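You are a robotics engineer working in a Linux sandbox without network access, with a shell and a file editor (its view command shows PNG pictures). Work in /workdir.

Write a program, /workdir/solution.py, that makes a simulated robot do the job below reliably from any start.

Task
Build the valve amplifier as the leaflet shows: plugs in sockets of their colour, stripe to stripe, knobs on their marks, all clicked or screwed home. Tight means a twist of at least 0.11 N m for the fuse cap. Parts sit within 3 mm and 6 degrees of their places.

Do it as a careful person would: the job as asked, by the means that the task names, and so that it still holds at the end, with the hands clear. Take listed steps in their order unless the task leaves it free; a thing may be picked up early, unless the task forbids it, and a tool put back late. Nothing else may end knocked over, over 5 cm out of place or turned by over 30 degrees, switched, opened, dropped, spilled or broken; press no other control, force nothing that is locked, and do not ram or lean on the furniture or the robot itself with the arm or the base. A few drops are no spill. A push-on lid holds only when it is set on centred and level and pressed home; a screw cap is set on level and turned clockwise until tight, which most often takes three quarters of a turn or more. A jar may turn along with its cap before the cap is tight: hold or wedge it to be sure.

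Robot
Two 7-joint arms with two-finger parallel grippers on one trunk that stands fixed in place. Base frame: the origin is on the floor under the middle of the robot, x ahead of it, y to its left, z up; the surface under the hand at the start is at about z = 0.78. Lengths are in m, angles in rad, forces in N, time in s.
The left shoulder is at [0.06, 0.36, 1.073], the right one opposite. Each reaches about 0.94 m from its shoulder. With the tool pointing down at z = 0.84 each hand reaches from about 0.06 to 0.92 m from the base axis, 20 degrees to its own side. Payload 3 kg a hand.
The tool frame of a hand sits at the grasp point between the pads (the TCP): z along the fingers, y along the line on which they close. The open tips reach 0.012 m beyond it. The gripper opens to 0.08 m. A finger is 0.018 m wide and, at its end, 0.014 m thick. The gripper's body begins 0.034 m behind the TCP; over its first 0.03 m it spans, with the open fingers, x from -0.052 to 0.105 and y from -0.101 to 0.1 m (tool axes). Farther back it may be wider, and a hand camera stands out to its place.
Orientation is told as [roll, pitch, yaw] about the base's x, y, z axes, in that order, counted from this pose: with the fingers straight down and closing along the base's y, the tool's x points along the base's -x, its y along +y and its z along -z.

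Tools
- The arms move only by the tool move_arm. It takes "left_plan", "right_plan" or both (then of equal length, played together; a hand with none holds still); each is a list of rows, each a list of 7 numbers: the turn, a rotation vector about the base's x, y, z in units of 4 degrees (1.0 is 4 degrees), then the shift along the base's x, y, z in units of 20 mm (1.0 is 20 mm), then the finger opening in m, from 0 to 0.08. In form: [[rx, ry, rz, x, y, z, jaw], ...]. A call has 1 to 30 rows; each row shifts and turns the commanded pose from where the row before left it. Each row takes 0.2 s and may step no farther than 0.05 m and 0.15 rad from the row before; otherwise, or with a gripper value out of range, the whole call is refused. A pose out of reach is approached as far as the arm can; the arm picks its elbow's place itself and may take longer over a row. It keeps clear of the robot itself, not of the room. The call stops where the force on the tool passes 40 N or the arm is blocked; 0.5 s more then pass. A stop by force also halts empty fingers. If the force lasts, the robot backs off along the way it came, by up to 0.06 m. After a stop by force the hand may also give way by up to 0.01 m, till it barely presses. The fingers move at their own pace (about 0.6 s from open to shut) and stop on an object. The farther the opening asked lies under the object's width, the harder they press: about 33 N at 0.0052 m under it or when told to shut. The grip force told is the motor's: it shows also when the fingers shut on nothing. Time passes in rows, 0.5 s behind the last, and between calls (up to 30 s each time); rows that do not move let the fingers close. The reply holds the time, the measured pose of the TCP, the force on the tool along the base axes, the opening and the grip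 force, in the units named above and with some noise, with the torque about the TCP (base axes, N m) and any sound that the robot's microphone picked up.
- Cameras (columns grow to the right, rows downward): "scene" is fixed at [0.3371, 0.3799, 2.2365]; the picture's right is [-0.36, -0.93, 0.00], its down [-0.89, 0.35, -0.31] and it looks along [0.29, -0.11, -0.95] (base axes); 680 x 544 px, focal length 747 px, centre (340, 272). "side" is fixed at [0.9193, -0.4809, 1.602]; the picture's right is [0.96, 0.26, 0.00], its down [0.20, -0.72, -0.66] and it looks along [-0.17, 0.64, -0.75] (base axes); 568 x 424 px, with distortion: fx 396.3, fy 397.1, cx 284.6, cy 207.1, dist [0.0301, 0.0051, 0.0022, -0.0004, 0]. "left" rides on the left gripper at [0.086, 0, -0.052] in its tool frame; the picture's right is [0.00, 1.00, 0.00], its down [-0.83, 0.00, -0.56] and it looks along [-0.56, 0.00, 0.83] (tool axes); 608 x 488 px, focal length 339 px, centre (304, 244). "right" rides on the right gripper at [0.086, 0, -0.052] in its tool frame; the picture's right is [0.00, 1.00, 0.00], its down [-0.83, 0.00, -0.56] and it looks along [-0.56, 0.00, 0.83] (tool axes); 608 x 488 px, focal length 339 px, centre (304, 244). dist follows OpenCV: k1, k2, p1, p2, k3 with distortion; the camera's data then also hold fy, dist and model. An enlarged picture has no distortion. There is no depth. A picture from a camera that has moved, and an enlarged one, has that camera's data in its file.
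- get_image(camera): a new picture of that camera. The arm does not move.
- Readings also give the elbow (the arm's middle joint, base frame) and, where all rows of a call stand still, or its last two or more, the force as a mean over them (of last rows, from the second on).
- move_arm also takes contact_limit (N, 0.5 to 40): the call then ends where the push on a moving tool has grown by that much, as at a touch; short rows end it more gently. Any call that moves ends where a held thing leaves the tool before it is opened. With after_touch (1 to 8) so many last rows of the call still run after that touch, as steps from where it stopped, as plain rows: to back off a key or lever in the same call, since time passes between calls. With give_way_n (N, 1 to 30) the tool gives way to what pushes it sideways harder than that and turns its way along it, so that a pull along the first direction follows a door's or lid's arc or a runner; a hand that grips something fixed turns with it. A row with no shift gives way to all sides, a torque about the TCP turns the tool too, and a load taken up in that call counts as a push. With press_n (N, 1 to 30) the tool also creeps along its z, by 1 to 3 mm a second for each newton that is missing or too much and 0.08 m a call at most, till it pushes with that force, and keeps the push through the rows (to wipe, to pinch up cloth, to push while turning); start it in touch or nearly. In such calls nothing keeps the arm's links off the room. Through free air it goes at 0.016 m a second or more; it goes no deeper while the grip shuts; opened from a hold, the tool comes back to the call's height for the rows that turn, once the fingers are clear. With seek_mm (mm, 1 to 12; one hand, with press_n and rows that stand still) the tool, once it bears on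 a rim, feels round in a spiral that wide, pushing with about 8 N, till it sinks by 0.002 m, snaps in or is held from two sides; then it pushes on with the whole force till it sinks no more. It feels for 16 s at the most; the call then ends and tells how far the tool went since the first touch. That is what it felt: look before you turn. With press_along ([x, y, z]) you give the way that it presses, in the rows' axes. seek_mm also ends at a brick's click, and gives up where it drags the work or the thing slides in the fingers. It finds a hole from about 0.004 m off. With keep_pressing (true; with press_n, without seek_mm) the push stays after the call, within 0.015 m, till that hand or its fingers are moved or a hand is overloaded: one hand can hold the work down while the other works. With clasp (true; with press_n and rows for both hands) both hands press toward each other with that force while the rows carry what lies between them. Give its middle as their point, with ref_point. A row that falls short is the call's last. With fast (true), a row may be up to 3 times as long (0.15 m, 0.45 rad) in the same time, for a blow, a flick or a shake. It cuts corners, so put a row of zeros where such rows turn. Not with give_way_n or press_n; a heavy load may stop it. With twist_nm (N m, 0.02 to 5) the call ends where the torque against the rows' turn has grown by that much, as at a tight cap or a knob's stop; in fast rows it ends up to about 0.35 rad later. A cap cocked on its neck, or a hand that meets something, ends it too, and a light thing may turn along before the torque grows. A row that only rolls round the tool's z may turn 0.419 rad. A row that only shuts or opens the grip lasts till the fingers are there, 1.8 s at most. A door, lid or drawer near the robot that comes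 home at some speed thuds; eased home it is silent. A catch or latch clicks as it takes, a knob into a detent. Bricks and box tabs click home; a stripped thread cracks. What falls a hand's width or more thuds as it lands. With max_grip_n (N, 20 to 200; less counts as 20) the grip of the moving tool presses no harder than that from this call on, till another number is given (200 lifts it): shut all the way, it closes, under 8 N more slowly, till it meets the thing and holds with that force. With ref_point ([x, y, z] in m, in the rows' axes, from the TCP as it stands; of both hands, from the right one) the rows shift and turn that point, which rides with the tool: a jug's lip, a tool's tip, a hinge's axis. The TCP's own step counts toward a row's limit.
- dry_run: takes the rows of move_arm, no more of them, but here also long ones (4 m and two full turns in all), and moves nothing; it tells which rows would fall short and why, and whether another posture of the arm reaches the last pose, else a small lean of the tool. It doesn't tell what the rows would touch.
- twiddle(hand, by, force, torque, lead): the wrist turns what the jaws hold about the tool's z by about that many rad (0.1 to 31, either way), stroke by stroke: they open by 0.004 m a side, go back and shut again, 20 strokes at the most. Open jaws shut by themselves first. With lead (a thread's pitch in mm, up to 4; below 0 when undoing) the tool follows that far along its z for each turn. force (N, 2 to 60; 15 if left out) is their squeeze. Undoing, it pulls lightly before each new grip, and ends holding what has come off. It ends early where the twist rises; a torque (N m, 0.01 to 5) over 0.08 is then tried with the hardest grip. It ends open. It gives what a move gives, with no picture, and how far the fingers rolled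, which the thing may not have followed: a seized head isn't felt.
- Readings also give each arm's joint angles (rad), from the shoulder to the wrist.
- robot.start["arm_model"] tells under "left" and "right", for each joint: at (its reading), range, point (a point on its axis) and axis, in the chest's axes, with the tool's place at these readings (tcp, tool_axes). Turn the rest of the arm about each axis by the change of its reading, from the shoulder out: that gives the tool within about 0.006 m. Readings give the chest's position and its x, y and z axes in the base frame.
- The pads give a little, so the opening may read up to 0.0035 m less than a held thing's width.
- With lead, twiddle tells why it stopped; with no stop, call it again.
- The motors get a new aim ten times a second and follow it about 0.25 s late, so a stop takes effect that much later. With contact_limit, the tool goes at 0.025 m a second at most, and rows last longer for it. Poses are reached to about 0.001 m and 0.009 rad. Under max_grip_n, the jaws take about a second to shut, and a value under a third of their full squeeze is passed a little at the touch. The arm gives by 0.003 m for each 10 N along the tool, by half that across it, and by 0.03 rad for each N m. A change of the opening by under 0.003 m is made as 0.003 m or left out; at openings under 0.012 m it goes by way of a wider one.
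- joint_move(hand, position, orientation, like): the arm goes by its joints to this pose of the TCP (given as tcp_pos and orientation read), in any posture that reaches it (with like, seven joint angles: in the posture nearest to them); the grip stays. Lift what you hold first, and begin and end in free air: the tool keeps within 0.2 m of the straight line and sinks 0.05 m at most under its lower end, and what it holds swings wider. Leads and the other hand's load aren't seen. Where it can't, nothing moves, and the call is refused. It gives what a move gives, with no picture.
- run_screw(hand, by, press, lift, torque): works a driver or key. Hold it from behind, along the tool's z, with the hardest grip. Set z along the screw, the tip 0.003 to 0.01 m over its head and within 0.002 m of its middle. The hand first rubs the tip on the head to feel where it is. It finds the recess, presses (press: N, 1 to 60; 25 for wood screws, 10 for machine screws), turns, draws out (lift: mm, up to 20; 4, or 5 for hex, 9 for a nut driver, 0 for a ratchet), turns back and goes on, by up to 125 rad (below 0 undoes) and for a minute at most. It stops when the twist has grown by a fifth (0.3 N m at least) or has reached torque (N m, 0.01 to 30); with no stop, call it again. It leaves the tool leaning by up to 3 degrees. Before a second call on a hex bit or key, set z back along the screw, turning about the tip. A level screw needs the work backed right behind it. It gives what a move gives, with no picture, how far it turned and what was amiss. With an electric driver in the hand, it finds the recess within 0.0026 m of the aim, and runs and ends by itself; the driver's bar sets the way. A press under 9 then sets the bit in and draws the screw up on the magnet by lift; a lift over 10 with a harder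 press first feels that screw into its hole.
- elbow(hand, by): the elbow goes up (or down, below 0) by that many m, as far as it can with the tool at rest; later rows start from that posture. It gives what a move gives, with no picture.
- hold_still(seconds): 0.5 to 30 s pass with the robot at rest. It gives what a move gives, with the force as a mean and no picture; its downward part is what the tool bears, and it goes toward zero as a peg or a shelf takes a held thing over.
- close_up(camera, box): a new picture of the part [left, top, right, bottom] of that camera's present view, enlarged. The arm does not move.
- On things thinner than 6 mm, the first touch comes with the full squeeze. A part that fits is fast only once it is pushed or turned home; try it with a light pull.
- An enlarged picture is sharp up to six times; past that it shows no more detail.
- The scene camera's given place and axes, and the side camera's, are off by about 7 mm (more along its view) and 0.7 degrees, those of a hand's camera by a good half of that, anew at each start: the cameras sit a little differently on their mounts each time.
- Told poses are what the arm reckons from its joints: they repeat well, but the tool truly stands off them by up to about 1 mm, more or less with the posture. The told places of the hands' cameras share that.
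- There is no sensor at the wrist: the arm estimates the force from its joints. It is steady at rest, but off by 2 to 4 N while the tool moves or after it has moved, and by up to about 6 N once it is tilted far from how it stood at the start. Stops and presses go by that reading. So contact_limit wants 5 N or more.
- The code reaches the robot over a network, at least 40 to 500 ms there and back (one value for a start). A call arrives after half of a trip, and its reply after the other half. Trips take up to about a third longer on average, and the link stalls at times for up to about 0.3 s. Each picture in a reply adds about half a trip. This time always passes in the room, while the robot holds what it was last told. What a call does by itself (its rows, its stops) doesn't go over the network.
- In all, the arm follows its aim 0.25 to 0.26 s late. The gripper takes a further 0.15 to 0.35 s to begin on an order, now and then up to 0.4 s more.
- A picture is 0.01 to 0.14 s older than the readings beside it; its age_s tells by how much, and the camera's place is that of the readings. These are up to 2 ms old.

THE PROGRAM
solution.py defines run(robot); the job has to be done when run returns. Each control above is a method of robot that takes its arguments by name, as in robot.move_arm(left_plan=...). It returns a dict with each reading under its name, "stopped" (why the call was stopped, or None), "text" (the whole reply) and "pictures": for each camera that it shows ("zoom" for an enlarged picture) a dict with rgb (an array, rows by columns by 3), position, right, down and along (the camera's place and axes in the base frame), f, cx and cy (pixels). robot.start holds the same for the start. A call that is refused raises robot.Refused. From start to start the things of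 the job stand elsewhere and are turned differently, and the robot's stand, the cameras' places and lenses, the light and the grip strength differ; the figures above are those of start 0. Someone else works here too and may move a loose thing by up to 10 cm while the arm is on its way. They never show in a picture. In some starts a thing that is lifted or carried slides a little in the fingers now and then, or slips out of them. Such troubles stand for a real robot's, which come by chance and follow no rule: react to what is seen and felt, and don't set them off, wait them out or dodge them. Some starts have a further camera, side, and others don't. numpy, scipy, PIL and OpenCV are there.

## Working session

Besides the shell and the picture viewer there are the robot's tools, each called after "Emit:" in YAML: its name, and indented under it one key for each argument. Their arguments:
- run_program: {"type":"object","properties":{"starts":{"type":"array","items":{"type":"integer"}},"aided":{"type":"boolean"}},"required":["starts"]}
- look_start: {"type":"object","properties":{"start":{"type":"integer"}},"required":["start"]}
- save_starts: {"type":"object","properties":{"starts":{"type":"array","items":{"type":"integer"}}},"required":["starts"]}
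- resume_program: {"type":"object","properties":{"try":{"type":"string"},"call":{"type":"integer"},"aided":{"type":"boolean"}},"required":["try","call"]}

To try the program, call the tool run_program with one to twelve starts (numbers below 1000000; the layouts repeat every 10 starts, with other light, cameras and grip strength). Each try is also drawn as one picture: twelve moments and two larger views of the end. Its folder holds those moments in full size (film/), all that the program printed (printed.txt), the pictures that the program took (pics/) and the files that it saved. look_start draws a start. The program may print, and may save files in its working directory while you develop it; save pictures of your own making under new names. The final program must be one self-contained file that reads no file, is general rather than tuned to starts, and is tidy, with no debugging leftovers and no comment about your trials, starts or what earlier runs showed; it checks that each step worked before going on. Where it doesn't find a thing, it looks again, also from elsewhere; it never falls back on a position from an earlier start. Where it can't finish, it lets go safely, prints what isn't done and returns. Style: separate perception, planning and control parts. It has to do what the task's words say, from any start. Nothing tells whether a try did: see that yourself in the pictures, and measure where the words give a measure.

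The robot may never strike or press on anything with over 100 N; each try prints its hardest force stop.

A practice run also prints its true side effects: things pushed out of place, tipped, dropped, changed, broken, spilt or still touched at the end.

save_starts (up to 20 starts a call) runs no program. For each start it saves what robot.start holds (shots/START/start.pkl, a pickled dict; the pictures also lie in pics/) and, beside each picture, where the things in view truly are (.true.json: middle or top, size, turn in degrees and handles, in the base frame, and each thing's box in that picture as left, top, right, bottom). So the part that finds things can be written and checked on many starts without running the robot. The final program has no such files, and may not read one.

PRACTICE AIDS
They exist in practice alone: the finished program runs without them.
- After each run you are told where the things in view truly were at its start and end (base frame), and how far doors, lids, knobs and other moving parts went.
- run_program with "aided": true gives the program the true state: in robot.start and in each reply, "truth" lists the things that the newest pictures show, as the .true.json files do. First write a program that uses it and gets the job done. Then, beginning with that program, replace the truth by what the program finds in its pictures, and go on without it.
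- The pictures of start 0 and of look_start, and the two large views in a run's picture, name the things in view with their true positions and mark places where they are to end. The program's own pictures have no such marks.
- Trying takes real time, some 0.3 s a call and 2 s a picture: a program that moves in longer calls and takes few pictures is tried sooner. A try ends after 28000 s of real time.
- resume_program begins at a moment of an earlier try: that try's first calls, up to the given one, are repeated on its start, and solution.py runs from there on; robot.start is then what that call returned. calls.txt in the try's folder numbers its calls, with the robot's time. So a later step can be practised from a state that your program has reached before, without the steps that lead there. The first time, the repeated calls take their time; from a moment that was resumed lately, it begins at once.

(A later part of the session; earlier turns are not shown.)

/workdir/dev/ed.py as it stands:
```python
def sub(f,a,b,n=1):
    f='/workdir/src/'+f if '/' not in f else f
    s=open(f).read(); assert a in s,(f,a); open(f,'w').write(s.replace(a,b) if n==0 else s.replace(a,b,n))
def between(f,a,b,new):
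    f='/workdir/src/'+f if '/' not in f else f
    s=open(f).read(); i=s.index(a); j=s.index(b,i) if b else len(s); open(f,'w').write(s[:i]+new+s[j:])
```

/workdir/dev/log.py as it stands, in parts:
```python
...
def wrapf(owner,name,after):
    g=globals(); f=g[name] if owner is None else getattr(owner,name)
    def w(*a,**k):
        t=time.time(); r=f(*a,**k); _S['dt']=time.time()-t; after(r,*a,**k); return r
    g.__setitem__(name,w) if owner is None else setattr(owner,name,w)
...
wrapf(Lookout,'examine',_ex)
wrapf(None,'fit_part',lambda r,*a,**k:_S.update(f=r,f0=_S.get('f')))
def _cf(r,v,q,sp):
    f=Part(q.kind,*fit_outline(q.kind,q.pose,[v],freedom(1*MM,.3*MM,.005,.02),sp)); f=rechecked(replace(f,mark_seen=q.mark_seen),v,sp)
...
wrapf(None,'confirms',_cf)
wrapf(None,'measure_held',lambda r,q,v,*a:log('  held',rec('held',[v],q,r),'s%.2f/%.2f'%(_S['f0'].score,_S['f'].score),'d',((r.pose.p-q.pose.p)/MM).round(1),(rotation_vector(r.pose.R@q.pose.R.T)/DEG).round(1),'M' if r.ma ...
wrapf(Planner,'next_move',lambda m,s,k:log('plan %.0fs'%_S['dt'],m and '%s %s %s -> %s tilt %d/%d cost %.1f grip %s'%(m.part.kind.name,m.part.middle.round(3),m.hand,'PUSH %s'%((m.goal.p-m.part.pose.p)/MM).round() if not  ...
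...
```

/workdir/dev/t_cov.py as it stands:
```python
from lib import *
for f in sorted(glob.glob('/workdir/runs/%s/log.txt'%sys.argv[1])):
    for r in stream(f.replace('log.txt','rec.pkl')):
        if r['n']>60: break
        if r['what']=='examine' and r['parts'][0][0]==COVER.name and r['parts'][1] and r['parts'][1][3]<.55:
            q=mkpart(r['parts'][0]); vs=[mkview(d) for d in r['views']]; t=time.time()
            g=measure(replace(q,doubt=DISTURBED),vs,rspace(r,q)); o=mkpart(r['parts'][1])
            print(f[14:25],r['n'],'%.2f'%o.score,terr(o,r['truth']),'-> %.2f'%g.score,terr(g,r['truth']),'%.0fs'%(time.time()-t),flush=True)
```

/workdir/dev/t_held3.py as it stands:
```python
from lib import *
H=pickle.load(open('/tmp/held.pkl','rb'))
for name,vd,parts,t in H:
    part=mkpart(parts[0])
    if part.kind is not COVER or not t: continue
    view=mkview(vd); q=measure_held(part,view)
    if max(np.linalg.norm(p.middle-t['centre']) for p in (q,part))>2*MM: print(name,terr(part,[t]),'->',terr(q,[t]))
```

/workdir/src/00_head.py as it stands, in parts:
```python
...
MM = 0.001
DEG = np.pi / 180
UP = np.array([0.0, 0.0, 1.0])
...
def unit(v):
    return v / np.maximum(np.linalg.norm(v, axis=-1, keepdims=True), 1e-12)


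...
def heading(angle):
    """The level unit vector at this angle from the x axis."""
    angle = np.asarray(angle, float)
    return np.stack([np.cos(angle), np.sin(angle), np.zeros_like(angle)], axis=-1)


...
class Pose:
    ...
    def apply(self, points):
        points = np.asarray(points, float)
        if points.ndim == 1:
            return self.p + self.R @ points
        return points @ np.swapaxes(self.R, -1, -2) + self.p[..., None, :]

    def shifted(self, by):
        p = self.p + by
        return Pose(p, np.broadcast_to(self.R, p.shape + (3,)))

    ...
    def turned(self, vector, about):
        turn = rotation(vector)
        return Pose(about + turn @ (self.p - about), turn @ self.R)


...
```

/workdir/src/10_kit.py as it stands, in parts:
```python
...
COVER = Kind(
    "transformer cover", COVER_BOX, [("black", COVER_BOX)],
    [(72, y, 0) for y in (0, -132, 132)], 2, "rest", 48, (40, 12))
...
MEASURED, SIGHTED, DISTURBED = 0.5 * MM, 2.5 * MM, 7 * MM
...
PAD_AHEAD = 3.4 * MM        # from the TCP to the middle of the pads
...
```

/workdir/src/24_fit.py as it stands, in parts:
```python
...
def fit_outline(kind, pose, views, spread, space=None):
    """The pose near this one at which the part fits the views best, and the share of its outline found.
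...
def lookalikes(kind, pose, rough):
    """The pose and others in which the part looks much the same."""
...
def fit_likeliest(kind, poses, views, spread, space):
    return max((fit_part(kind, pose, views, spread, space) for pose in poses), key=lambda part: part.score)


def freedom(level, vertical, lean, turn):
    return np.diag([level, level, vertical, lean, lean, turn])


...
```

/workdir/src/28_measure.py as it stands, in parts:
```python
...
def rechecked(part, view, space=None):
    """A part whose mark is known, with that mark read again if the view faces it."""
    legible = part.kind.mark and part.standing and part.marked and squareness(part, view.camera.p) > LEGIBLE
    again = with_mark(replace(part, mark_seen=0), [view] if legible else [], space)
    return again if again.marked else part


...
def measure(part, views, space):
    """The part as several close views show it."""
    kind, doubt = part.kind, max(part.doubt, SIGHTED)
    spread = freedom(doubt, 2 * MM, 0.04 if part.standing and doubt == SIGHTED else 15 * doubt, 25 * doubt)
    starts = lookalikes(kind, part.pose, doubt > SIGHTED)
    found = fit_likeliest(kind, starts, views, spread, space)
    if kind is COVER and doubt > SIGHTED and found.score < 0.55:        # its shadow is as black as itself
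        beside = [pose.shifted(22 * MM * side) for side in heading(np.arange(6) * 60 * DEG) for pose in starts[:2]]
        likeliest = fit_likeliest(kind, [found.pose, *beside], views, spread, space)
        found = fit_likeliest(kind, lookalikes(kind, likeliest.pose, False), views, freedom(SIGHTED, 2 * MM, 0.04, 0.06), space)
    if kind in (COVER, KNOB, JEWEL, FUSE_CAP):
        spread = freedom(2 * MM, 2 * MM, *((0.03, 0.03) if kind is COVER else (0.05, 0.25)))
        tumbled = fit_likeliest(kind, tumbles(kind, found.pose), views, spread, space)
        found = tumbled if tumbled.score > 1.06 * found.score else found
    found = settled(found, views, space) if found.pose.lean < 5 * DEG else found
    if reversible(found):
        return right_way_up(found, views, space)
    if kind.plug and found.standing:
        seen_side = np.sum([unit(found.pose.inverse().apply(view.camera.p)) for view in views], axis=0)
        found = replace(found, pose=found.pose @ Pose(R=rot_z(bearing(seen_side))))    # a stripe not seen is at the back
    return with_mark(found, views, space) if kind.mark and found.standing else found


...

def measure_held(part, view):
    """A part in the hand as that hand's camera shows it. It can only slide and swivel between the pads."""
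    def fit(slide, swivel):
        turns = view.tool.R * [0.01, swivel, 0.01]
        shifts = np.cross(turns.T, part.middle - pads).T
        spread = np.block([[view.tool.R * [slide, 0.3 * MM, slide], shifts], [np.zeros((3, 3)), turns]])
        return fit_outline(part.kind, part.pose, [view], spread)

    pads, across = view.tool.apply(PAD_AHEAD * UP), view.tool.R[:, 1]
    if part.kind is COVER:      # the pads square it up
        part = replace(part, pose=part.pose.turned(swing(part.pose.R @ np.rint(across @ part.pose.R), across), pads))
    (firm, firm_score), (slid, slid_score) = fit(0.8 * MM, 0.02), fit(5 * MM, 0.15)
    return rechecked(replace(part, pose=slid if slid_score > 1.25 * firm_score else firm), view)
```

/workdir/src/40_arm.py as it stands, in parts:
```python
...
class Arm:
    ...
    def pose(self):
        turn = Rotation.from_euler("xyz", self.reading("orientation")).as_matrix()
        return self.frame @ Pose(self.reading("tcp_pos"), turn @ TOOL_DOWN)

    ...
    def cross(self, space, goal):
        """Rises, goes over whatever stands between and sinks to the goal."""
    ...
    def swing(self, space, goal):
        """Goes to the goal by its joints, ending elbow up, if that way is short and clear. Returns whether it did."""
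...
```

View /tmp/m.png

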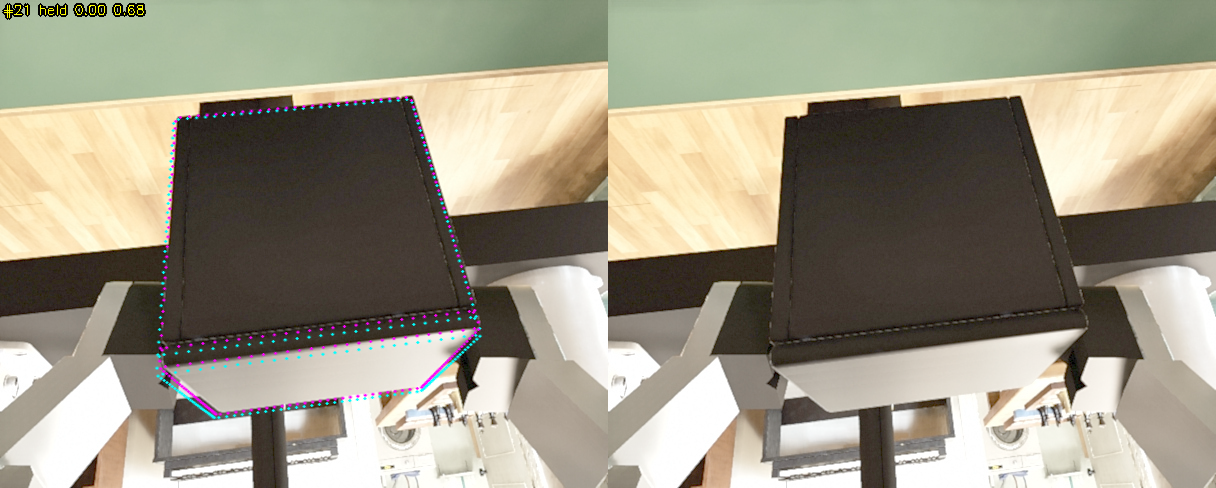

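```bash
cd /workdir/dev && python3 - <<'EOF'
from ed import *
sub('28_measure.py','''    if kind is COVER and doubt > SIGHTED and found.score < 0.55:        # its shadow is as black as itself
        beside = [pose.shifted(22 * MM * side) for side in heading(np.arange(6) * 60 * DEG) for pose in starts[:2]]
        likeliest = fit_likeliest(kind, [found.pose, *beside], views, spread, space)
        found = fit_likeliest(kind, lookalikes(kind, likeliest.pose, False), views, freedom(SIGHTED, 2 * MM, 0.04, 0.06), space)
''','''    if kind is COVER and doubt > SIGHTED and found.score < 0.55:        # its shadow is as black as itself
        starts = [pose.shifted(22 * MM * side) for side in heading(np.arange(6) * 60 * DEG) for pose in starts[:2]]
        beside = measure(fit_likeliest(kind, starts, views, spread, space), views, space)
        if beside.score > max(0.45, 1.1 * found.score):
            return beside
''')
s=open('/workdir/src/28_measure.py').read()
i=s.index('def measure_held')
s=s[:i]+'''def measure_held(part, view):
    """A part in the hand as that hand's camera shows it.

    It can only slide and swivel between the pads, and these may square up a cover that was taken askew.
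    """
    def fit(pose, slide, swivel):
        turns = view.tool.R * [0.01, swivel, 0.01]
        shifts = np.cross(turns.T, part.middle - pads).T
        spread = np.block([[view.tool.R * [slide, 0.3 * MM, slide], shifts], [np.zeros((3, 3)), turns]])
        return fit_outline(part.kind, pose, [view], spread)

    pads, across = view.tool.apply(PAD_AHEAD * UP), view.tool.R[:, 1]
    squaring = swing(unit(part.pose.R @ np.rint(across @ part.pose.R)), across) * (part.kind is COVER)
    firm, firm_score = fit(part.pose, 0.8 * MM, 0.02)
    slid, slid_score = fit(part.pose.turned(squaring, pads), 5 * MM, 0.15)
    return rechecked(replace(part, pose=slid if slid_score > 1.25 * firm_score else firm), view)


'''
open('/workdir/src/28_measure.py','w').write(s)
s=open('log.py').read()
s=s.replace("wrapf(None,'fit_part',lambda r,*a,**k:_S.update(f=r,f0=_S.get('f')))\n","wrapf(None,'fit_outline',lambda r,k,p,v,sp,*a:sp.shape[1]==6 and _S.update(f=r[1],f0=_S.get('f')))\n").replace("_S['f0'].score,_S['f'].score","_S['f0'],_S['f']")
open('log.py','w').write(s)
EOF
( ulimit -v 1700000; OMP_NUM_THREADS=1 timeout 250 python3 t_held3.py;  OMP_NUM_THREADS=1 timeout 300 python3 t_cov.py '02[58]_start[45][058]' ); grep -n -B6 -A3 "not where" ../runs/028_start50/log.txt ../runs/027_start40/log.txt | cut -c1-200
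```

```text
025_start48#27 ERR [ 0.2 -3.7 -9.9] lean 0/156 yaw -89.5 -> ERR [ 0.2  2.7 -5.7] lean 20/156 yaw -89.5
025_start48#30 ERR [ 0.1 -2.4 -0.9] lean 0/84 yaw -0.8 -> ERR [0.1 0.3 0.9] lean 8/84 yaw -0.7
027_start40#5 ERR [ 0.6  2.  -0.3] lean 0/0 yaw 0.2 -> ERR [ 0.2  2.  -0.3] lean 0/0 yaw 0.3
027_start40#13 ERR [0.6 2.3 0.5] lean 0/0 yaw 0.1 -> ERR [ 0.6  2.  -0.8] lean 0/0 yaw 0.5
027_start40#16 ERR [-0.4  2.2 -1.7] lean 0/1 yaw 0.4 -> ERR [-0.3  1.9 -0.4] lean 1/1 yaw 0.5
027_start44#13 ERR [-2.  -5.5  0.6] lean 0/1 yaw 19.8 -> ERR [ 0.2 -0.8  1.6] lean 2/1 yaw -3.7
027_start47#16 ERR [ 0.2 -1.  -7.1] lean 0/2 yaw 0.0 -> ERR [-0.1  0.2 -0.8] lean 1/2 yaw -0.3
027_start47#23 ERR [-4.8  5.1 -2.8] lean 0/5 yaw -13.7 -> ERR [0.5 0.1 0.4] lean 6/5 yaw 2.4
028_start55#19 ERR [ 3.3 -3.9  1. ] lean 0/1 yaw 6.0 -> ERR [ 2.5 -3.4  0.9] lean 1/1 yaw 6.0
028_start57#25 ERR [-2.  -2.1 -1. ] lean 0/7 yaw -15.0 -> ERR [-0.8 -3.   0.5] lean 14/7 yaw -0.3
028_start57#28 ERR [-1.3 -1.4  1.8] lean 0/0 yaw -0.2 -> ERR [-0.9 -1.2  1.4] lean 0/0 yaw -0.3
025_start45 22 0.52 ERR [ 0.3 -0.2  0.1] lean 0/0 yaw 0.5 -> 0.52 ERR [ 0.3 -0.2  0.1] lean 0/0 yaw 0.5 4s
025_start45 27 0.02  -> 0.02  2s
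025_start45 29 0.48 ERR [-0.   0.3 -0.6] lean 13/13 yaw -0.4 -> 0.48 ERR [-0.   0.4 -0.6] lean 13/13 yaw -0.4 2s
025_start48 22 0.47 ERR [  3.9   2.  -12.6] lean 7/146 yaw -89.3 -> 0.51 ERR [  5.    2.1 -12.6] lean 16/146 yaw -89.2 2s
025_start48 25 0.47 ERR [  1.8   1.9 -10.4] lean 10/146 yaw -89.7 -> 0.46 ERR [  2.8   3.6 -12.2] lean 13/146 yaw 2.3 2s
025_start48 31 0.42 ERR [4.1 8.1 7.9] lean 12/90 yaw 59.6 -> 0.46 ERR [-5.4  1.3  2.6] lean 10/90 yaw -89.5 3s
025_start48 33 0.03  -> 0.04  2s
025_start48 48 0.52 ERR [-0.2  0.2 -0. ] lean 0/0 yaw 0.4 -> 0.51 ERR [-0.1  0.1 -0. ] lean 0/0 yaw 0.3 3s
028_start50 2 0.23  -> 0.58 ERR [-0.7  0.   0.1] lean 0/0 yaw 0.2 2s
028_start50 16 0.46 ERR [-0.6  0.3  0.1] lean 0/0 yaw 0.1 -> 0.47 ERR [-0.6  0.3  0.1] lean 0/0 yaw 0.1 3s
028_start55 2 0.39  -> 0.63 ERR [0.1 0.3 0.1] lean 0/0 yaw -0.5 2s
028_start55 12 0.36  -> 0.59 ERR [-0.2 -0.1  0.1] lean 0/0 yaw -0.5 3s
028_start55 20 0.46 ERR [ 0.1 -0.9  0.1] lean 0/0 yaw 0.6 -> 0.46 ERR [ 0.1 -0.9  0.1] lean 0/0 yaw 0.5 2s
../runs/028_start50/log.txt-251-1448  1262 c687   taken 0.0386 0.038 43.5
../runs/028_start50/log.txt-252-1459  1269 c689   held #101 s0.34/0.46 d [-1.2  0.6  3. ] [ 0.1 -2.   0. ] M ERR [-2.5 -0.1  2.6] lean 2/0 prior ERR [-0.3 -0.6 -0.4] lean 0/0
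../runs/028_start50/log.txt-253-1472  1278 c693   lower True [-0.5  0.9  2.6] [-0.1  0.1  0.3] [-1.7  0.9  0.5] 0.0386
../runs/028_start50/log.txt-254-1479  1282 c697   SEATED #102 True d1.1/0.0 s0.48 M valve shield ERR [-0.4 -1.2  0.1] lean 0/0
../runs/028_start50/log.txt-255-1485  1282 c697 plan 6s valve shield [ 0.768 -0.056  0.816] right -> mat tilt 1/0 cost 1.3 grip [ 0.  0. 49.]
../runs/028_start50/log.txt-256-1504  1305 c703 examine #103 2 REJECT from s0.56 valve shield [ 0.771 -0.056  0.817] s0.00 M 1.00 
../runs/028_start50/log.txt:257:1504  1305 c703 >>> Setback: a valve shield is not where it was.
../runs/028_start50/log.txt-258-1570  1362 c745 search #104 20 31 4s
../runs/028_start50/log.txt-259-1571  1362 c745 search #105 20 0 0s
../runs/028_start50/log.txt-260-1571  1362 c745 surveyed: missing [] rings 9
--
../runs/027_start40/log.txt-250-1550  1460 c675   taken 0.0389 0.038 39.2
../runs/027_start40/log.txt-251-1558  1466 c677   held #101 s0.12/0.12 d [-0.  -0.3 -0.5] [-0.3 -0.2 -0. ] M ERR [ 0.2  1.4 -0.1] lean 0/0 prior ERR [0.3 1.5 0.4] lean 0/0
../runs/027_start40/log.txt-252-1568  1475 c680   lower True [ 0.6  0.  -0.5] [-0.  -0.1 -0.1] [-1.8 -1.2  0.2] 0.0389
../runs/027_start40/log.txt-253-1575  1480 c684   SEATED #102 True d0.4/0.0 s0.46 M valve shield ERR [-1.   1.6 -0.3] lean 0/0
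../runs/027_start40/log.txt-254-1575  1480 c684 plan 0s valve shield [0.58  0.12  0.815] left -> 1 tilt 1/0 cost 0.6 grip [ 0.  0. 49.]
../runs/027_start40/log.txt-255-1592  1501 c691 examine #103 2 REJECT from s0.55 valve shield [0.583 0.122 0.816] s0.02 M 1.00 
../runs/027_start40/log.txt:256:1592  1501 c691 >>> Setback: a valve shield is not where it was.
../runs/027_start40/log.txt-257-1665  1585 c736 search #104 20 32 4s
../runs/027_start40/log.txt-258-1665  1585 c736 search #105 20 0 0s
../runs/027_start40/log.txt-259-1665  1585 c736 surveyed: missing [] rings 9
```

```bash
cd /workdir && awk 'length>120 {print FILENAME":"FNR": "$0}' src/*.py | sed 's/^src\///'
```

```text
10_kit.py:159:     return Kind(name, shape, looks, [(x, y, SOCKET_HEIGHT / MM) for x, y in places], 1, "snap", 11, grip_heights, STRIPE)
10_kit.py:171:     "rectifier valve", [(18.5, 14.5), (56.5, 21), (76, 15), (89, 13.5), (95, 3)], [(27, 11.5), (73.5, 11.3), (84.4, 11.5)],
10_kit.py:175:     [("brown", PLUG_BASE), ("glass", Turned((18.5, 14.5), (87, 14.5), (95, 5)))], [(0, y) for y in (-135, -72, 72, 135)], (76, 68, 83, 60, 52, 44, 36, 28, 10, 3))
10_kit.py:178:     [("red", PLUG_BASE), ("glass", Turned((18.5, 14), (55, 14), (63, 5)))], [(-68, -98), (-68, 98)], (46, 39, 52, 32, 10, 3))
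24_fit.py:99:         x = np.linalg.solve(weighted @ slopes + np.eye(len(pull)), weighted @ targets[..., None] + pull[:, None])[..., 0]
24_fit.py:159:                 values.extend(view.sample(view.likeness(material), some)[unhidden(view, kind, pose, solid, some, space)])
24_fit.py:277:     brightness = kind.mark.contrast * np.log((cv2.blur(view.rgb, (3, 3)) / view.white).min(axis=2) + 10).astype(np.float32)
26_search.py:51:         known = [(shape, chassis @ Pose(place)) for shape, place in CHASSIS_SOLIDS if not on_deck or shape is not CHASSIS_BODY]
26_search.py:81:         self.images = {material: [view.likeness(material) * free for view, free in self.views] for material, _ in kind.looks}
26_search.py:88:             score = colour_merit([[self._mean(material, some, border) for some in both] for material, *both in groups], 0.7)
26_search.py:134:                 spread = freedom(2.5 * MM if flat else 7 * MM, 1.5 * MM if standing else 5 * MM, 0.04 if standing else 0.1, 0.15)
26_search.py:137:                 if on_deck and not standing and kind in (RECTIFIER, POWER, DRIVER):     # the deck has the colour of glass
28_measure.py:75:         found = replace(found, pose=found.pose @ Pose(R=rot_z(bearing(seen_side))))    # a stripe not seen is at the back
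30_reach.py:48:         return np.insert(least_squares(misfit, np.clip(guess, low + 0.01, high - 0.01), bounds=(low, high), xtol=1e-4).x, 2, 0)
30_reach.py:79:         return Posture(roll, Pose(self.shoulder + span, np.stack([-forearm, np.cross(forearm, hinge), hinge], axis=-1)), ease)
32_space.py:111:         """Whether something lies over a part, so that it cannot be lifted. What is inside a hollow one does not count."""
32_space.py:125:         return gaps.min() >= min(gaps[0], 0) and drop < 20 * MM and self.from_edge(end) > min(self.from_edge(part.middle), 50 * MM) - MM
32_space.py:200:         path = path.raised(np.minimum(np.maximum.accumulate(needed), np.maximum.accumulate(needed[::-1])[::-1]) - path.p[:, 2])
34_plan.py:32:         """The loose parts, and the built ones if asked, that come nearer to this one than the gap, the nearest first."""
34_plan.py:33:         gaps = {other: gap_between(part, other) for other in self.loose(*LEAFLET) + built * self.built() if other is not part}
34_plan.py:80:     # Columns: tilt, skew and slope of the tool in degrees; height, sideways shift and retreat of the pads in millimetres.
34_plan.py:83:         rows = np.vstack([rows, grid(range(-45, 46, 5), range(-24, 25, 8), range(-14, 15, 7), [40, 46, 51], range(-21, 22, 7), [0])])
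34_plan.py:122:         """Adds how awkward it is to hold a part with the tool at these poses. What passes the budget becomes infinite."""
34_plan.py:124:         costs, widths, tools = np.broadcast_to(costs, shape).flatten(), np.broadcast_to(widths, shape).ravel(), Pose.stack([tools])
34_plan.py:126:         costs += np.where(slope < 0.55, 2 * slope + tilt_cost(tools) + self.whim * self.random.random(len(costs)), np.inf)
34_plan.py:161:             at_start = self.add_costs(costs[some, None], hand, space, widths[some, None], starts @ styles[some, None], budget)
34_plan.py:167:                 for style, turn in zip(*np.unravel_index(np.argsort(total, axis=None)[:3], total.shape) if total.size else ()):
34_plan.py:170:                         move = Move(part, hand, grip, widths[some[style]], tools[goal, style, turn] @ grip.inverse(), total[style, turn])
34_plan.py:176:         return route(self.reaches[move.hand], space, move.part.pose @ move.grip, move.goal @ move.grip, points, True) is not None
34_plan.py:184:         """Moves that stand a plug in a free ring, or set a part on the bare mat: upright, on its side or upside down."""
34_plan.py:190:             rings = [ring for ring in self.bench.loose(RING) if space.is_free(ring.pose.p + RING_HEIGHT * UP, kind.shape.radius)]
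34_plan.py:191:             places = [(Pose(ring.pose.p + RING_HEIGHT * UP, self.bench.chassis.R), ring) for ring in rings if lean == UPRIGHT]
34_plan.py:196:             places = [(goal, ring) for goal, ring in places if gap_between(replace(part, pose=goal), away_from) > self.NEAR]
34_plan.py:198:         return sorted((replace(move, ring=ring) for move, (_, ring) in zip(moves, places) if move), key=lambda move: move.cost)
34_plan.py:236:                                               np.array([-14, 0, 14]) * DEG, np.array([9, 6, 3]) * MM, np.array([-5, 0, 5]) * MM).T
34_plan.py:242:         places = np.column_stack([rear - tips[..., 0].max(axis=1), aside - tips[..., 1].mean(axis=1), -depth - tips[..., 2].min(axis=1)])
34_plan.py:251:             moves.append(first(Move(part, hand, grips[k], 0.0, part.pose.shifted(way), costs[k]) for k in np.argsort(costs)
34_plan.py:252:                                if costs[k] < np.inf and not part.kind.shape.holds(grips[k].apply(hand_points(0)), 1 * MM).any()))
34_plan.py:258:         turns = np.concatenate([np.arange(0, 360, 15) * DEG, np.arange(0, 360, 90) * DEG + self.bench.chassis.yaw - lengthwise])
34_plan.py:282:         for other in sorted(reversed(near), key=lambda other: np.inf if other.seat is None else LEAFLET.index(other.kind)):
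34_plan.py:306:         waiting = [part for part in parts if self.hemmed_in and level_distance(part.middle, self.hemmed_in.middle) < 20 * MM]
34_plan.py:317:         gaps = [gap for gap in (9 * MM, 6 * MM, 4 * MM) if space.room(Pose.stack([tool]), gripping_points(width, gap))[0] >= 0.5]
34_plan.py:324:         free = (space.room(tools, gripping_points(kind.width, 7 * MM)) >= 0.5) & (self.reaches[hand].posture(tools).ease > 0)
40_arm.py:163:         """Sinks to each of these heights over the goal, making up for the arm's lag. Returns whether something stopped it."""
42_lookout.py:64:             views += [arm.picture() for _ in self.visits(arm, space, survey_tour(arm.reach, space, bench.chassis, slant))]
42_lookout.py:86:             part = self.examine(replace(part, doubt=DISTURBED if part.score < self.FOUND else SIGHTED), floor=UNSEEN_HEIGHT)
42_lookout.py:93:         """The part as close views show it, or None if they do not. A hand that is to take it also sees its way round."""
42_lookout.py:105:                 wider = measure(replace(part, doubt=SIGHTED if part.doubt > SIGHTED else DISTURBED), views, surroundings)
44_fitter.py:10:         self.move, self.kind, self.planner, self.lookout, self.bench = move, move.part.kind, planner, lookout, planner.bench
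44_fitter.py:126:         """Opens the fingers and rises. A hand that is drawn aside as they open still clings to the part and tries again."""
44_fitter.py:156:             arm.lower((self.move.goal @ self.grip).shifted(offset), [lead_in + 10 * MM, lead_in + 3 * MM, -12 * MM], limit=10)
44_fitter.py:164:         """Pushes till the part clicks or the force is reached. Where no click was heard, a light pull tells if it is fast."""
44_fitter.py:179:         """Turns the cap in strokes short enough for the hand to clear its neighbours, till it is tight twice running."""
44_fitter.py:187:             stopped = arm.order(arm.robot.twiddle, hand=arm.hand, by=stroke, force=15, torque=self.TIGHT, lead=self.PITCH)
```

```bash
cd /workdir && cat src/30_reach.py src/32_space.py src/36_sight.py; cat dev/ed.py dev/t_plan.py
```

```text
# ======================================================================================
# Planning
# ======================================================================================

STRAINED = 0.03             # a posture of less ease than this is a last resort


@dataclass
class Posture:
    """How an arm stands, elbow up, at one or more tool poses."""
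    roll: np.ndarray        # reading of the last joint
    forearm: Pose           # at the wrist, with z along the axis that it bends about and x toward the elbow
    ease: np.ndarray        # 1 where comfortable, below 0 where out of reach


class Reach:
    """A quick model of what one arm can reach, taken from the robot's description of it."""

    def __init__(self, model, chest):
        points, axes = np.array(model["point"]), np.array(model["axis"])
        tool_axis = unit(np.array(model["tcp"]) - points[6])
        self.shoulder = np.array(chest) + points[0]
        self.upper = np.linalg.norm(points[3] - points[1])
        self.fore = np.linalg.norm(points[4] - points[3])
        self.crank = np.arccos(abs(axes[4] @ unit(points[4] - points[3])))
        self.offset = np.linalg.norm(np.cross(model["tcp"] - points[5], tool_axis))
        self.length = (model["tcp"] - points[5]) @ tool_axis
        self.sense = -np.sign(axes[6] @ tool_axis)
        self.roll_range = model["range"][6]
        self.model, self.chest = model, np.array(chest)

    def tool_at(self, joints):
        """The tool pose at one or more sets of joint angles."""
        tool = Pose(self.model["tcp"], np.transpose(self.model["tool_axes"]))
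        for k in reversed(range(7)):
            turn = rotation(np.multiply.outer(joints[..., k] - self.model["at"][k], self.model["axis"][k]))
            tool = Pose(self.model["point"][k] - turn @ self.model["point"][k], turn) @ tool
        return tool.shifted(self.chest)

    def joints_for(self, tool):
        """The joint angles at which the arm holds this pose with its elbow straight up."""
        def misfit(free):
            reached = self.tool_at(np.insert(free, 2, 0))
            return np.concatenate([4 * (reached.p - tool.p), rotation_vector(reached.R @ tool.R.T)])

        guess = [self.model["axis"][0][2] * bearing(tool.p - self.shoulder), 0.3, 1.8, 0, 1.2, self.posture(tool).roll]
        low, high = np.delete(self.model["range"], 2, axis=0).T
        return np.insert(least_squares(misfit, np.clip(guess, low + 0.01, high - 0.01), bounds=(low, high), xtol=1e-4).x, 2, 0)

    def posture(self, tool):
        """A tool that points along the forearm is reached only with strain: the elbow has to give way."""
        flange = tool.p - self.length * tool.axis
        radial = unit((flange - self.shoulder) * [1, 1, 0])
        untwisted = np.cross(tool.axis, np.cross(UP, radial))
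        in_plane = np.linalg.norm(untwisted, axis=-1) > 0.98
        forearm, outward = unit(radial - 0.4 * UP), np.zeros_like(flange)
        for _ in range(8):
            previous, across = outward, forearm - dot(forearm, tool.axis)[..., None] * tool.axis
            strain = np.maximum(0.3 - dot(across, untwisted), 0) * in_plane
            outward = unit(0.5 * previous + unit(across + strain[..., None] * untwisted))
            span = flange - self.offset * outward - self.shoulder
            distance = np.linalg.norm(span, axis=-1)
            cosine = (distance ** 2 + self.fore ** 2 - self.upper ** 2) / (2 * distance * self.fore)
            slope = (np.arcsin(span[..., 2] / distance) - np.arccos(np.clip(cosine, -1, 1)))[..., None]
            radial = unit(span * [1, 1, 0])
            forearm = np.cos(slope - self.crank) * radial + np.sin(slope - self.crank) * UP
        hinge = unit(np.cross(outward, tool.axis))
        slack = self.upper + self.fore - distance
        bend = np.arccos(np.clip(dot(forearm, tool.axis), -1, 1))
        twist = np.arccos(np.clip(dot(hinge, np.cross(UP, radial)), -1, 1))
        low, high = self.roll_range
        middle = (low + high) / 2
        angle = np.arctan2(-dot(outward, tool.R[..., 1]), -dot(outward, tool.R[..., 0]))
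        roll = middle + wrap(self.sense * angle - middle)
        ease = np.min([(slack - 3 * MM) / (30 * MM), (distance - 0.27) / 0.05, (2.5 - bend) / 0.4,
                       np.where(strain > 0, STRAINED * (1 - strain), (bend - 0.3) / 0.25),
                       (2.2 - twist) / 0.6, (roll - low - 0.12) / 0.25, (high - roll - 0.12) / 0.25,
                       (0.05 - np.linalg.norm(outward - previous, axis=-1)) / 0.02, np.ones_like(bend)], axis=0)
        return Posture(roll, Pose(self.shoulder + span, np.stack([-forearm, np.cross(forearm, hinge), hinge], axis=-1)), ease)

    def between(self, start, goal):
        """Evenly spaced tool poses from start to goal that keep the last joint inside its range."""
        ends = Pose.stack([start, goal])
        tilts, rolls = swing(-UP, ends.axis), self.posture(ends).roll
        turn = np.linalg.norm(tilts[1] - tilts[0]) + abs(rolls[1] - rolls[0])
        count = int(max(np.linalg.norm(goal.p - start.p) / (8 * MM), turn / 0.04)) + 2
        path = Pose(np.linspace(start.p, goal.p, count), rotation(np.linspace(*tilts, count)) @ TOOL_DOWN)
        missing = np.linspace(*rolls, count) - self.posture(path).roll
        return Pose(path.p, path.R @ rot_z(-self.sense * missing))


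def solid_points(solids, step):
    return np.concatenate([pose.apply(shape.surface(step)) for shape, pose in solids])


HAND_POINTS = np.concatenate([solid_points(HAND_SOLIDS[:1], 7 * MM), solid_points(HAND_SOLIDS[1:3], 21 * MM),
                              solid_points(HAND_SOLIDS[3:6], 9 * MM), solid_points(HAND_SOLIDS[6:], 25 * MM)])
FOREARM_POINTS = solid_points([(rod(-120, 120, 52), Pose()), (rod(0, 300, 58), Pose(R=rot_y(np.pi / 2)))], 40 * MM)


@lru_cache(50)
def hand_points(opening):
    return np.concatenate([HAND_POINTS, solid_points(finger_solids(opening), 6.5 * MM)])


@cache
def skin(shape, step):
    return shape.surface(step)


def load_points(kind, grip):
    return grip.inverse().apply(skin(kind.shape, 10 * MM))


class Space:
    """The bench as a height map. What clears it can also be lifted straight up."""

    CELL = 1 * MM
    MARGINS = np.array([1, 3, 6, 11, 22]) * MM
    HEADROOM = np.array([1, 2.5, 3, 4, 20]) * MM
    LOW, HIGH = np.array([-0.30, -0.82]), np.array([0.45, 0.82])
    LAMP = Block((148, 450), (200, 460), (200, 600))    # the room round the lamp that hangs over a corner of the mat

    def __init__(self, chassis, parts, floor=0.0):
        self.frame = chassis.inverse()
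        x, y = (np.arange(a, b, self.CELL) for a, b in zip(self.LOW, self.HIGH))
        on_mat = np.outer((x > MAT.low[0]) & (x < MAT.high[0]), (y > MAT.low[1]) & (y < MAT.high[1]))
        heights = np.where(on_mat, MAT.top, MAT.bottom) + floor
        # The leaflet and the appliances behind the mat lean away from it.
        behind = np.maximum(x - MAT.high[0] - 10 * MM, 0)[:, None]
        leaflet = np.where(behind > 0, MAT.top + 50 * MM + 1.8 * behind, -1)
        heights = np.maximum(heights, np.where(abs(y) < 0.225, leaflet, MAT.bottom + 1.6 * behind - 15 * MM))
        self.heights = heights.astype(np.float32)
        for shape, place in CHASSIS_SOLIDS:
            self._add(shape, Pose(place))
        for part in parts:
            self._add(part.kind.shape, self.frame @ part.pose)
        self.heights = cv2.morphologyEx(self.heights, cv2.MORPH_CLOSE, np.ones((3, 3), np.uint8))
        self.grown = [self.heights]
        for extra in np.diff(self.MARGINS, prepend=0):
            size = 2 * round(extra / self.CELL) + 1
            self.grown.append(cv2.dilate(self.grown[-1], cv2.getStructuringElement(cv2.MORPH_ELLIPSE, (size, size))))
        del self.grown[0]

    def _cells(self, local):
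        index = np.rint((local[..., :2] - self.LOW.astype(local.dtype)) / self.CELL).astype(np.int32)
        rows, columns = self.heights.shape
        return np.clip(index[..., 0], 0, rows - 1) * columns + np.clip(index[..., 1], 0, columns - 1)

    def _add(self, shape, pose):
        points = pose.apply(skin(shape, self.CELL))
        np.maximum.at(self.heights.ravel(), self._cells(points), points[:, 2].astype(np.float32))

    def gaps(self, poses, points, levels=slice(None)):
        """For each margin and each pose, the least height of the points over the bench."""
        local = self.frame @ poses
        points = points.astype(np.float32)
        gaps = [np.zeros((len(self.grown[levels]), 0))]
        for begin in range(0, len(local), 400):
            some = local[begin:begin + 400]
            world = points @ np.swapaxes(some.R, 1, 2).astype(np.float32) + some.p[:, None].astype(np.float32)
            cells = self._cells(world)
            gaps.append([(world[..., 2] - heights.ravel()[cells]).min(axis=1) for heights in self.grown[levels]])
        return np.concatenate(gaps, axis=1)

    def room(self, poses, points):
        """1 where the points have plenty of room at a pose, down to 0 where they barely clear, else -1."""
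        room = np.full(len(poses), -1.0)
        some = self.gaps(poses, points[::11], slice(0, 1))[0] > self.HEADROOM[0]
        grades = np.clip(self.gaps(poses[some], points, slice(0, 4)) / self.HEADROOM[:4, None], 0, 1)
        room[some] = np.where(grades[0] >= 1, 0.05 + np.array([0.45, 0.3, 0.2]) @ grades[1:], -1.0)
        return room

    def lift(self, poses, points):
        """How far each pose has to rise for the points to be safe in fast travel."""
        return np.maximum(self.HEADROOM[-1] - self.gaps(poses, points, slice(-1, None))[0], 0)

    def passable(self, poses, points):
        """Whether the points keep about half of that room at all the poses."""
        return self.gaps(poses, points, slice(-2, -1)).min() > self.HEADROOM[-1] / 2

    def at_lamp(self, tools):
        return self.LAMP.holds((self.frame @ tools).apply(HAND_POINTS[::9])).any(axis=-1)

    def from_edge(self, places):
        """How far places are behind the front edge of the mat, which is all but that of the table."""
        return self.frame.apply(places)[..., 0] - MAT.low[0]

    def hazard(self, places):
        """How bad a fall would be at these places: a part may roll off the table, or lodge on the deck."""
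        on_deck = CHASSIS_BODY.holds(self.frame.apply(places) * [1, 1, 0], 1 * MM)
        return np.maximum(1 - self.from_edge(places) / 0.16, 0.5 * on_deck)

    def support(self, kind, place):
        """The height at which this kind of part would stand at a place: on its seat, or over the deck, mat or table."""
        local = self.frame.apply(place)
        tops = [solid.top for solid in (CHASSIS_BODY, MAT) if solid.holds(np.append(local[:2], solid.top - MM))]
        seats = [seat[2] for seat in kind.seats if level_distance(seat, local) < 4 * MM]
        return max(seats, default=max(tops, default=MAT.bottom) + RING_HEIGHT * kind.plug) - self.frame.p[2]

    def covers(self, part):
        """Whether something lies over a part, so that it cannot be lifted. What is inside a hollow one does not count."""
        if part.kind in (COVER, SHIELD):
            return False
        points = part.pose.apply(core_points(part.kind.shape))
        points = self.frame.apply(points[points[:, 2] > part.middle[2]])
        return np.any(self.heights.ravel()[self._cells(points)] > points[:, 2] + 6 * MM)

    def lets_slide(self, part, way):
        """Whether a part could slide this way, giving way a little to what it brushes, and stay on what it rests on."""
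        kind, end = part.kind, part.middle + way
        spine = kind.middle + (skin(kind.shape, 4 * MM) - kind.middle) * [0.65, 0.65, 0.85]
        points = (self.frame @ part.pose.shifted(spaced(0, way, 4 * MM))).apply(spine)
        gaps = (points[..., 2] - self.heights.ravel()[self._cells(points)]).min(axis=1)
        drop = self.support(kind, part.middle) - self.support(kind, end + 10 * MM * unit(way))
        return gaps.min() >= min(gaps[0], 0) and drop < 20 * MM and self.from_edge(end) > min(self.from_edge(part.middle), 50 * MM) - MM

    def is_free(self, place, radius):
        """Whether a disc at this place would have nothing on it."""
        disc = np.multiply.outer(np.linspace(0, radius, 5), heading(np.arange(24) * 15 * DEG)).reshape(-1, 3)
        return self.gaps(Pose().shifted([place]), disc, slice(2, 3))[0, 0] > -2 * MM

    @cached_property
    def bare_room(self):
        """For each cell, how far the mat is bare all round it."""
        return cv2.distanceTransform((abs(self.heights - MAT.top) < 1 * MM).astype(np.uint8), cv2.DIST_C, 3) * self.CELL

    @property
    def roomiest(self):
        cell = np.array(np.unravel_index(self.bare_room.argmax(), self.bare_room.shape))
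        return self.frame.inverse().apply([*self.LOW + self.CELL * cell, MAT.top])

    def bare_spots(self, radius, wishes):
        """For each wished place the nearest other spot on the mat that has this much free room all round."""
        room = self.bare_room
        cells = 5 * np.argwhere(room[::5, ::5] > radius)
        places = self.frame.inverse() @ Pose().shifted(np.insert(self.LOW + self.CELL * cells, 2, MAT.top, axis=1))
        costs, spots = -2 * np.minimum(room[tuple(cells.T)], radius + 30 * MM), []
        for wish in wishes:
            if np.isfinite(costs).any():
                spots.append(places[np.argmin(costs + level_distance(places.p, wish))])
                costs[level_distance(places.p, spots[-1].p) < 60 * MM] = np.inf
        return spots

    def in_sight(self, eyes, targets):
        """For an eye, or for each of several, which of the targets nothing hides."""
        eyes, targets = self.frame.apply(eyes), self.frame.apply(targets)
        toward = unit(eyes[..., None, :] - targets)
        along = (targets + distance * toward for distance in np.arange(8, 160, 4) * MM)
        return np.all([points[..., 2] > self.heights.ravel()[self._cells(points)] for points in along], axis=0)


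def way_inward(reach, space, start, points):
    """Tool poses that take a load away from the table's edge, by the way on which it is least likely to be lost."""
    best, least = Pose.stack([start]), np.inf
    depth = 0.11 - space.from_edge(start.p)
    for turn in np.arange(-60, 61, 15) * DEG if depth > 30 * MM else ():
        line = start.shifted(spaced(0, heading(turn - space.frame.yaw) * depth / np.cos(turn), 3 * MM))
        needed = np.maximum(10 * MM - space.gaps(line, points, slice(2, 3))[0], 0)
        heights = np.maximum.accumulate(needed)[3:]     # it rises a little ahead of each obstacle
        path = Pose.stack([start, line[:-3].raised(heights)])
        risk = np.mean(np.linspace(1, 0, len(heights)) ** 2 * (heights + 15 * MM)) / np.cos(turn)
        if risk < least and reach.posture(path).ease.min() > STRAINED:
            best, least = path, risk
    return best


def route(reach, space, start, goal, points, loaded=False):
    """Tool poses that rise, cross over everything and end straight over the goal, or None.

    A load stays over the table, and is turned at that end of the way where a fall would do less harm.
    """
    def waypoint(pose, inward, righting):
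        pose = pose.turned(righting * swing(pose.axis, -UP), pose.p)
        pose = pose.raised(space.lift(Pose.stack([pose]), points)[0])
        inward = min(inward, max(space.from_edge(pose.p) - 80 * MM, 0)) if loaded else inward
        return pose.shifted(inward * unit((reach.shoulder - pose.p) * [1, 1, 0]))

    def ways():
        safer, other = sorted((start, goal), key=lambda end: space.hazard(end.p))
        if loaded and space.hazard(other.p) > space.hazard(safer.p) + 0.2:
            yield [other.shifted((safer.p - other.p) * [1, 1, 0])]
        yield []
        for way in [(0.04, 0), (0.1, 0), (-0.05, 0), (0.1, 0.8)]:
            yield [waypoint(start, *way), waypoint(goal, *way)]

    best, most = None, -np.inf
    for way in ways():
        path = Pose.stack([reach.between(a, b) for a, b in zip([start, *way], [*way, goal])])
        needed = path.p[:, 2] + space.lift(path, points)
        path = path.raised(np.minimum(np.maximum.accumulate(needed), np.maximum.accumulate(needed[::-1])[::-1]) - path.p[:, 2])
        posture = reach.posture(path)
        jerk = np.linalg.norm(np.diff(path.R, axis=0), axis=(1, 2)).max()
        if min(posture.ease[[0, -1]]) < -0.25:
            return None
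        merit = min(posture.ease.min(), 0.1) - 10 * max(jerk - 0.25, 0) - 0.5 * space.at_lamp(path).any()
        if merit > most:
            best, most = path, merit
        if most > min(posture.ease[0], posture.ease[-1], 0.1) - 0.05:
            break
    return best if most > -0.6 else None


def may_swing(reach, space, path, points):
    """Whether a move by the joints is safe. The longer it is, the farther it may stray from the path foreseen."""
    length = np.linalg.norm(np.diff(path.p, axis=0), axis=1).sum()
    chord = Pose(np.linspace(path.p[0], path.p[-1], len(path)), path.R)
    sag = 0.1 * length * np.sin(np.linspace(0, np.pi, len(path)))
    ways = Pose.stack([path.raised(-sag), chord.raised(-sag)])
    return (length < 0.45 and not space.at_lamp(path).any() and space.passable(ways, points)
            and space.passable(reach.posture(ways).forearm, FOREARM_POINTS))


# ---- Where to look from --------------------------------------------------------------

UNSEEN_HEIGHT = 0.11        # how tall something may be that has not been found yet


def viewpoints(reach, space, target, distances):
    """Reachable, clear tool poses whose camera has the target in view."""
    yaw, pitch, above, distance = grid(
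        np.arange(0, 360, 15) * DEG, np.array([-40, -28, -14, 0, 14, 28]) * DEG, np.array([4, 18]) * DEG, distances).T
    axes = rot_z(yaw) @ rot_y(pitch) @ TOOL_DOWN
    direction = -(axes @ CAMERA_MOUNT.R @ rot_x(above))[..., 2]
    tools = Pose(target + distance[:, None] * direction - axes @ CAMERA_MOUNT.p, axes)
    ease = np.minimum(reach.posture(tools).ease, reach.posture(tools.raised(0.03)).ease)
    tools = tools[(ease > 0.5) & (direction[:, 2] > 0.45)]
    tools = tools[(space.frame @ tools).apply(HAND_POINTS[::9])[..., 0].max(axis=1) < MAT.high[0] - 50 * MM]
    tools = tools[space.lift(tools, hand_points(FULL_OPENING)[::2]) == 0]
    return tools[space.lift(reach.posture(tools).forearm, FOREARM_POINTS) == 0]


def eye_directions(tools, target):
    return unit(tools.apply(CAMERA_MOUNT.p) - target)


def calibration_tour(reach, space, chassis):
    """Tool poses that show the chassis from sides that differ as much as possible."""
    tools, traits = [], []
    for side in (-1, 1):
        target = chassis.apply([0, side * 0.09, 0])
        some = viewpoints(reach, space, target, [0.27])
        tools.append(some[eye_directions(some, target)[:, 2] > 0.62])
        traits.append(np.column_stack([tools[-1].R[..., 0], 2 * tools[-1].axis, np.full(len(tools[-1]), side / 2)]))
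    tools, traits, chosen = Pose.stack(tools), np.concatenate(traits), [0]
    while len(chosen) < 8:
        chosen.append(np.argmax(np.linalg.norm(traits[:, None] - traits[chosen], axis=2).min(axis=1)))
    return sorted(tools[chosen], key=lambda tool: reach.posture(tool).roll)


def survey_tour(reach, space, chassis, slant):
    """Tool poses that show this arm's half of the bench from above, leaning toward the slant."""
    side, tour = np.sign(reach.shoulder[1]), []
    for x, y in [(-12, 4), (14, 4), (14, 18), (12, 33), (12, 48), (2, 62), (-16, 62), (-20, 46), (-12, 34), (-12, 20)]:
        target = chassis.apply([x / 100, side * y / 100, MAT.top])
        tools = viewpoints(reach, space, target, [0.33])
        if len(tools):
            turning = abs(reach.posture(tools).roll - np.mean(reach.roll_range))
            tour.append(tools[np.argmax(eye_directions(tools, target) @ unit(UP + slant) - 0.02 * turning)])
    return tour


class CloseTour:
    """Chooses tool poses for close views of a part, each adding the most to those before it."""

    def __init__(self, reach, space, surroundings, part):
        self.tools = viewpoints(reach, space, part.middle, [0.16, 0.2, 0.25, 0.31])
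        self.eyes, self.directions = self.tools.apply(CAMERA_MOUNT.p), eye_directions(self.tools, part.middle)
        self.posture = reach.posture(self.tools)
        self.worth = (surroundings.in_sight(self.eyes, part.pose.apply(part.kind.shape.hull[::3])).mean(axis=1)
                      - 1.5 * np.linalg.norm(self.eyes - part.middle, axis=1) - 2 * (self.directions[:, 2] - 0.82) ** 2
                      + 0.2 * self.posture.ease - 0.04 * abs(self.posture.roll - np.mean(reach.roll_range)))
        self.novelty = np.full(len(self.tools), 0.9)
        # How squarely each eye sees each side of a standing plug's base, and how squarely that has been seen.
        self.sides = heading(np.arange(24) * 15 * DEG)
        bare = surroundings.in_sight(self.eyes, part.pose.p + PLUG_RADIUS * self.sides + 8 * MM * UP)
        self.sight = unit(self.directions * [1, 1, 0]) @ self.sides.T * bare * (part.kind.plug and part.standing)
        self.seen = np.zeros(len(self.sides))

    def next_pose(self, part, roll):
        """Where to look from next, given what is known of the part by now and how the wrist is turned."""
        gains = self.novelty + 1.5 * np.mean((self.sight > 0.5) & (self.seen <= 0.5), axis=1)
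        if reversible(part):
            gains += 0.7 * squareness(part, self.eyes)
        elif part.mark_seen:
            stripe = np.argmin(self.sides @ part.pose.R[:, 0])
            gains += 4 * np.maximum(self.sight[:, stripe] - self.seen[stripe], 0)
        best = np.argmax(self.worth + gains - 0.08 * abs(self.posture.roll - roll))
        self.worth[best] -= 1
        self.novelty = np.minimum(self.novelty, np.linalg.norm(self.directions - self.directions[best], axis=1))
        self.seen = np.maximum(self.seen, self.sight[best])
        return self.tools[best]


def sub(f,a,b,n=1):
    f='/workdir/src/'+f if '/' not in f else f
    s=open(f).read(); assert a in s,(f,a); open(f,'w').write(s.replace(a,b) if n==0 else s.replace(a,b,n))
def between(f,a,b,new):
    f='/workdir/src/'+f if '/' not in f else f
    s=open(f).read(); i=s.index(a); j=s.index(b,i) if b else len(s); open(f,'w').write(s[:i]+new+s[j:])
from lib import *
KINDS[RING.name]=RING
B=pickle.load(open('/workdir/dev/benches.pkl','rb'))
s=pickle.load(open('/workdir/shots/0/start.pkl','rb')); reaches={h:Reach(s['arm_model'][h],s['chest position']) for h in HANDS}
def mkbench(st):
    ch,parts=B[st]; b=Bench(Pose(*ch)); b.parts=[Part(KINDS[n],Pose(p,R),sc,mark_seen=1) for n,p,R,sc in parts]; return b
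def desc(m): return '%s%s%s(%d/%d,%.1f)'%(m.part.kind.name[:3],m.hand[0].upper(),'>PUSH' if not m.width else '>UNDO' if m.part.seat is not None else '>ring' if m.ring else '>mat' if m.seat is None else m.seat,180-(m.part.pose@m.grip).lean/DEG+.5,180-(m.goal@m.grip).lean/DEG+.5,m.cost)
def sim(b,verbose=True):
    P=Planner(b,reaches); o=[]; t=time.time(); ok=True
    for kind in LEAFLET:
        for i in range(16):
            if not b.free_seats(kind): break
            m=P.next_move(kind)
            if m is None: o.append('FAIL '+kind.name+str([q.middle.round(3) for q in b.loose(kind)])); ok=False; break
            o.append(desc(m)); os.environ.get('V') and print(o[-1],'%.0f'%(time.time()-t),end=' ',flush=True)
            if kind is FUSE_CAP and m.seat is not None: o.append('stroke %.0f'%(P.stroke(m.hand,b.space(m.part),kind,m.goal@m.grip)[1]/DEG))
            b.swap(m.part,replace(m.part,pose=m.goal,seat=m.seat))
        else: o.append('LOOP'); ok=False
    if verbose: print('%.0fs'%(time.time()-t),*o,flush=True)
    return ok,o
if __name__=='__main__':
    for st in [int(a) for a in sys.argv[1:]] or STARTS[:10]:
        print(st,end=' '); sim(mkbench(st))
```

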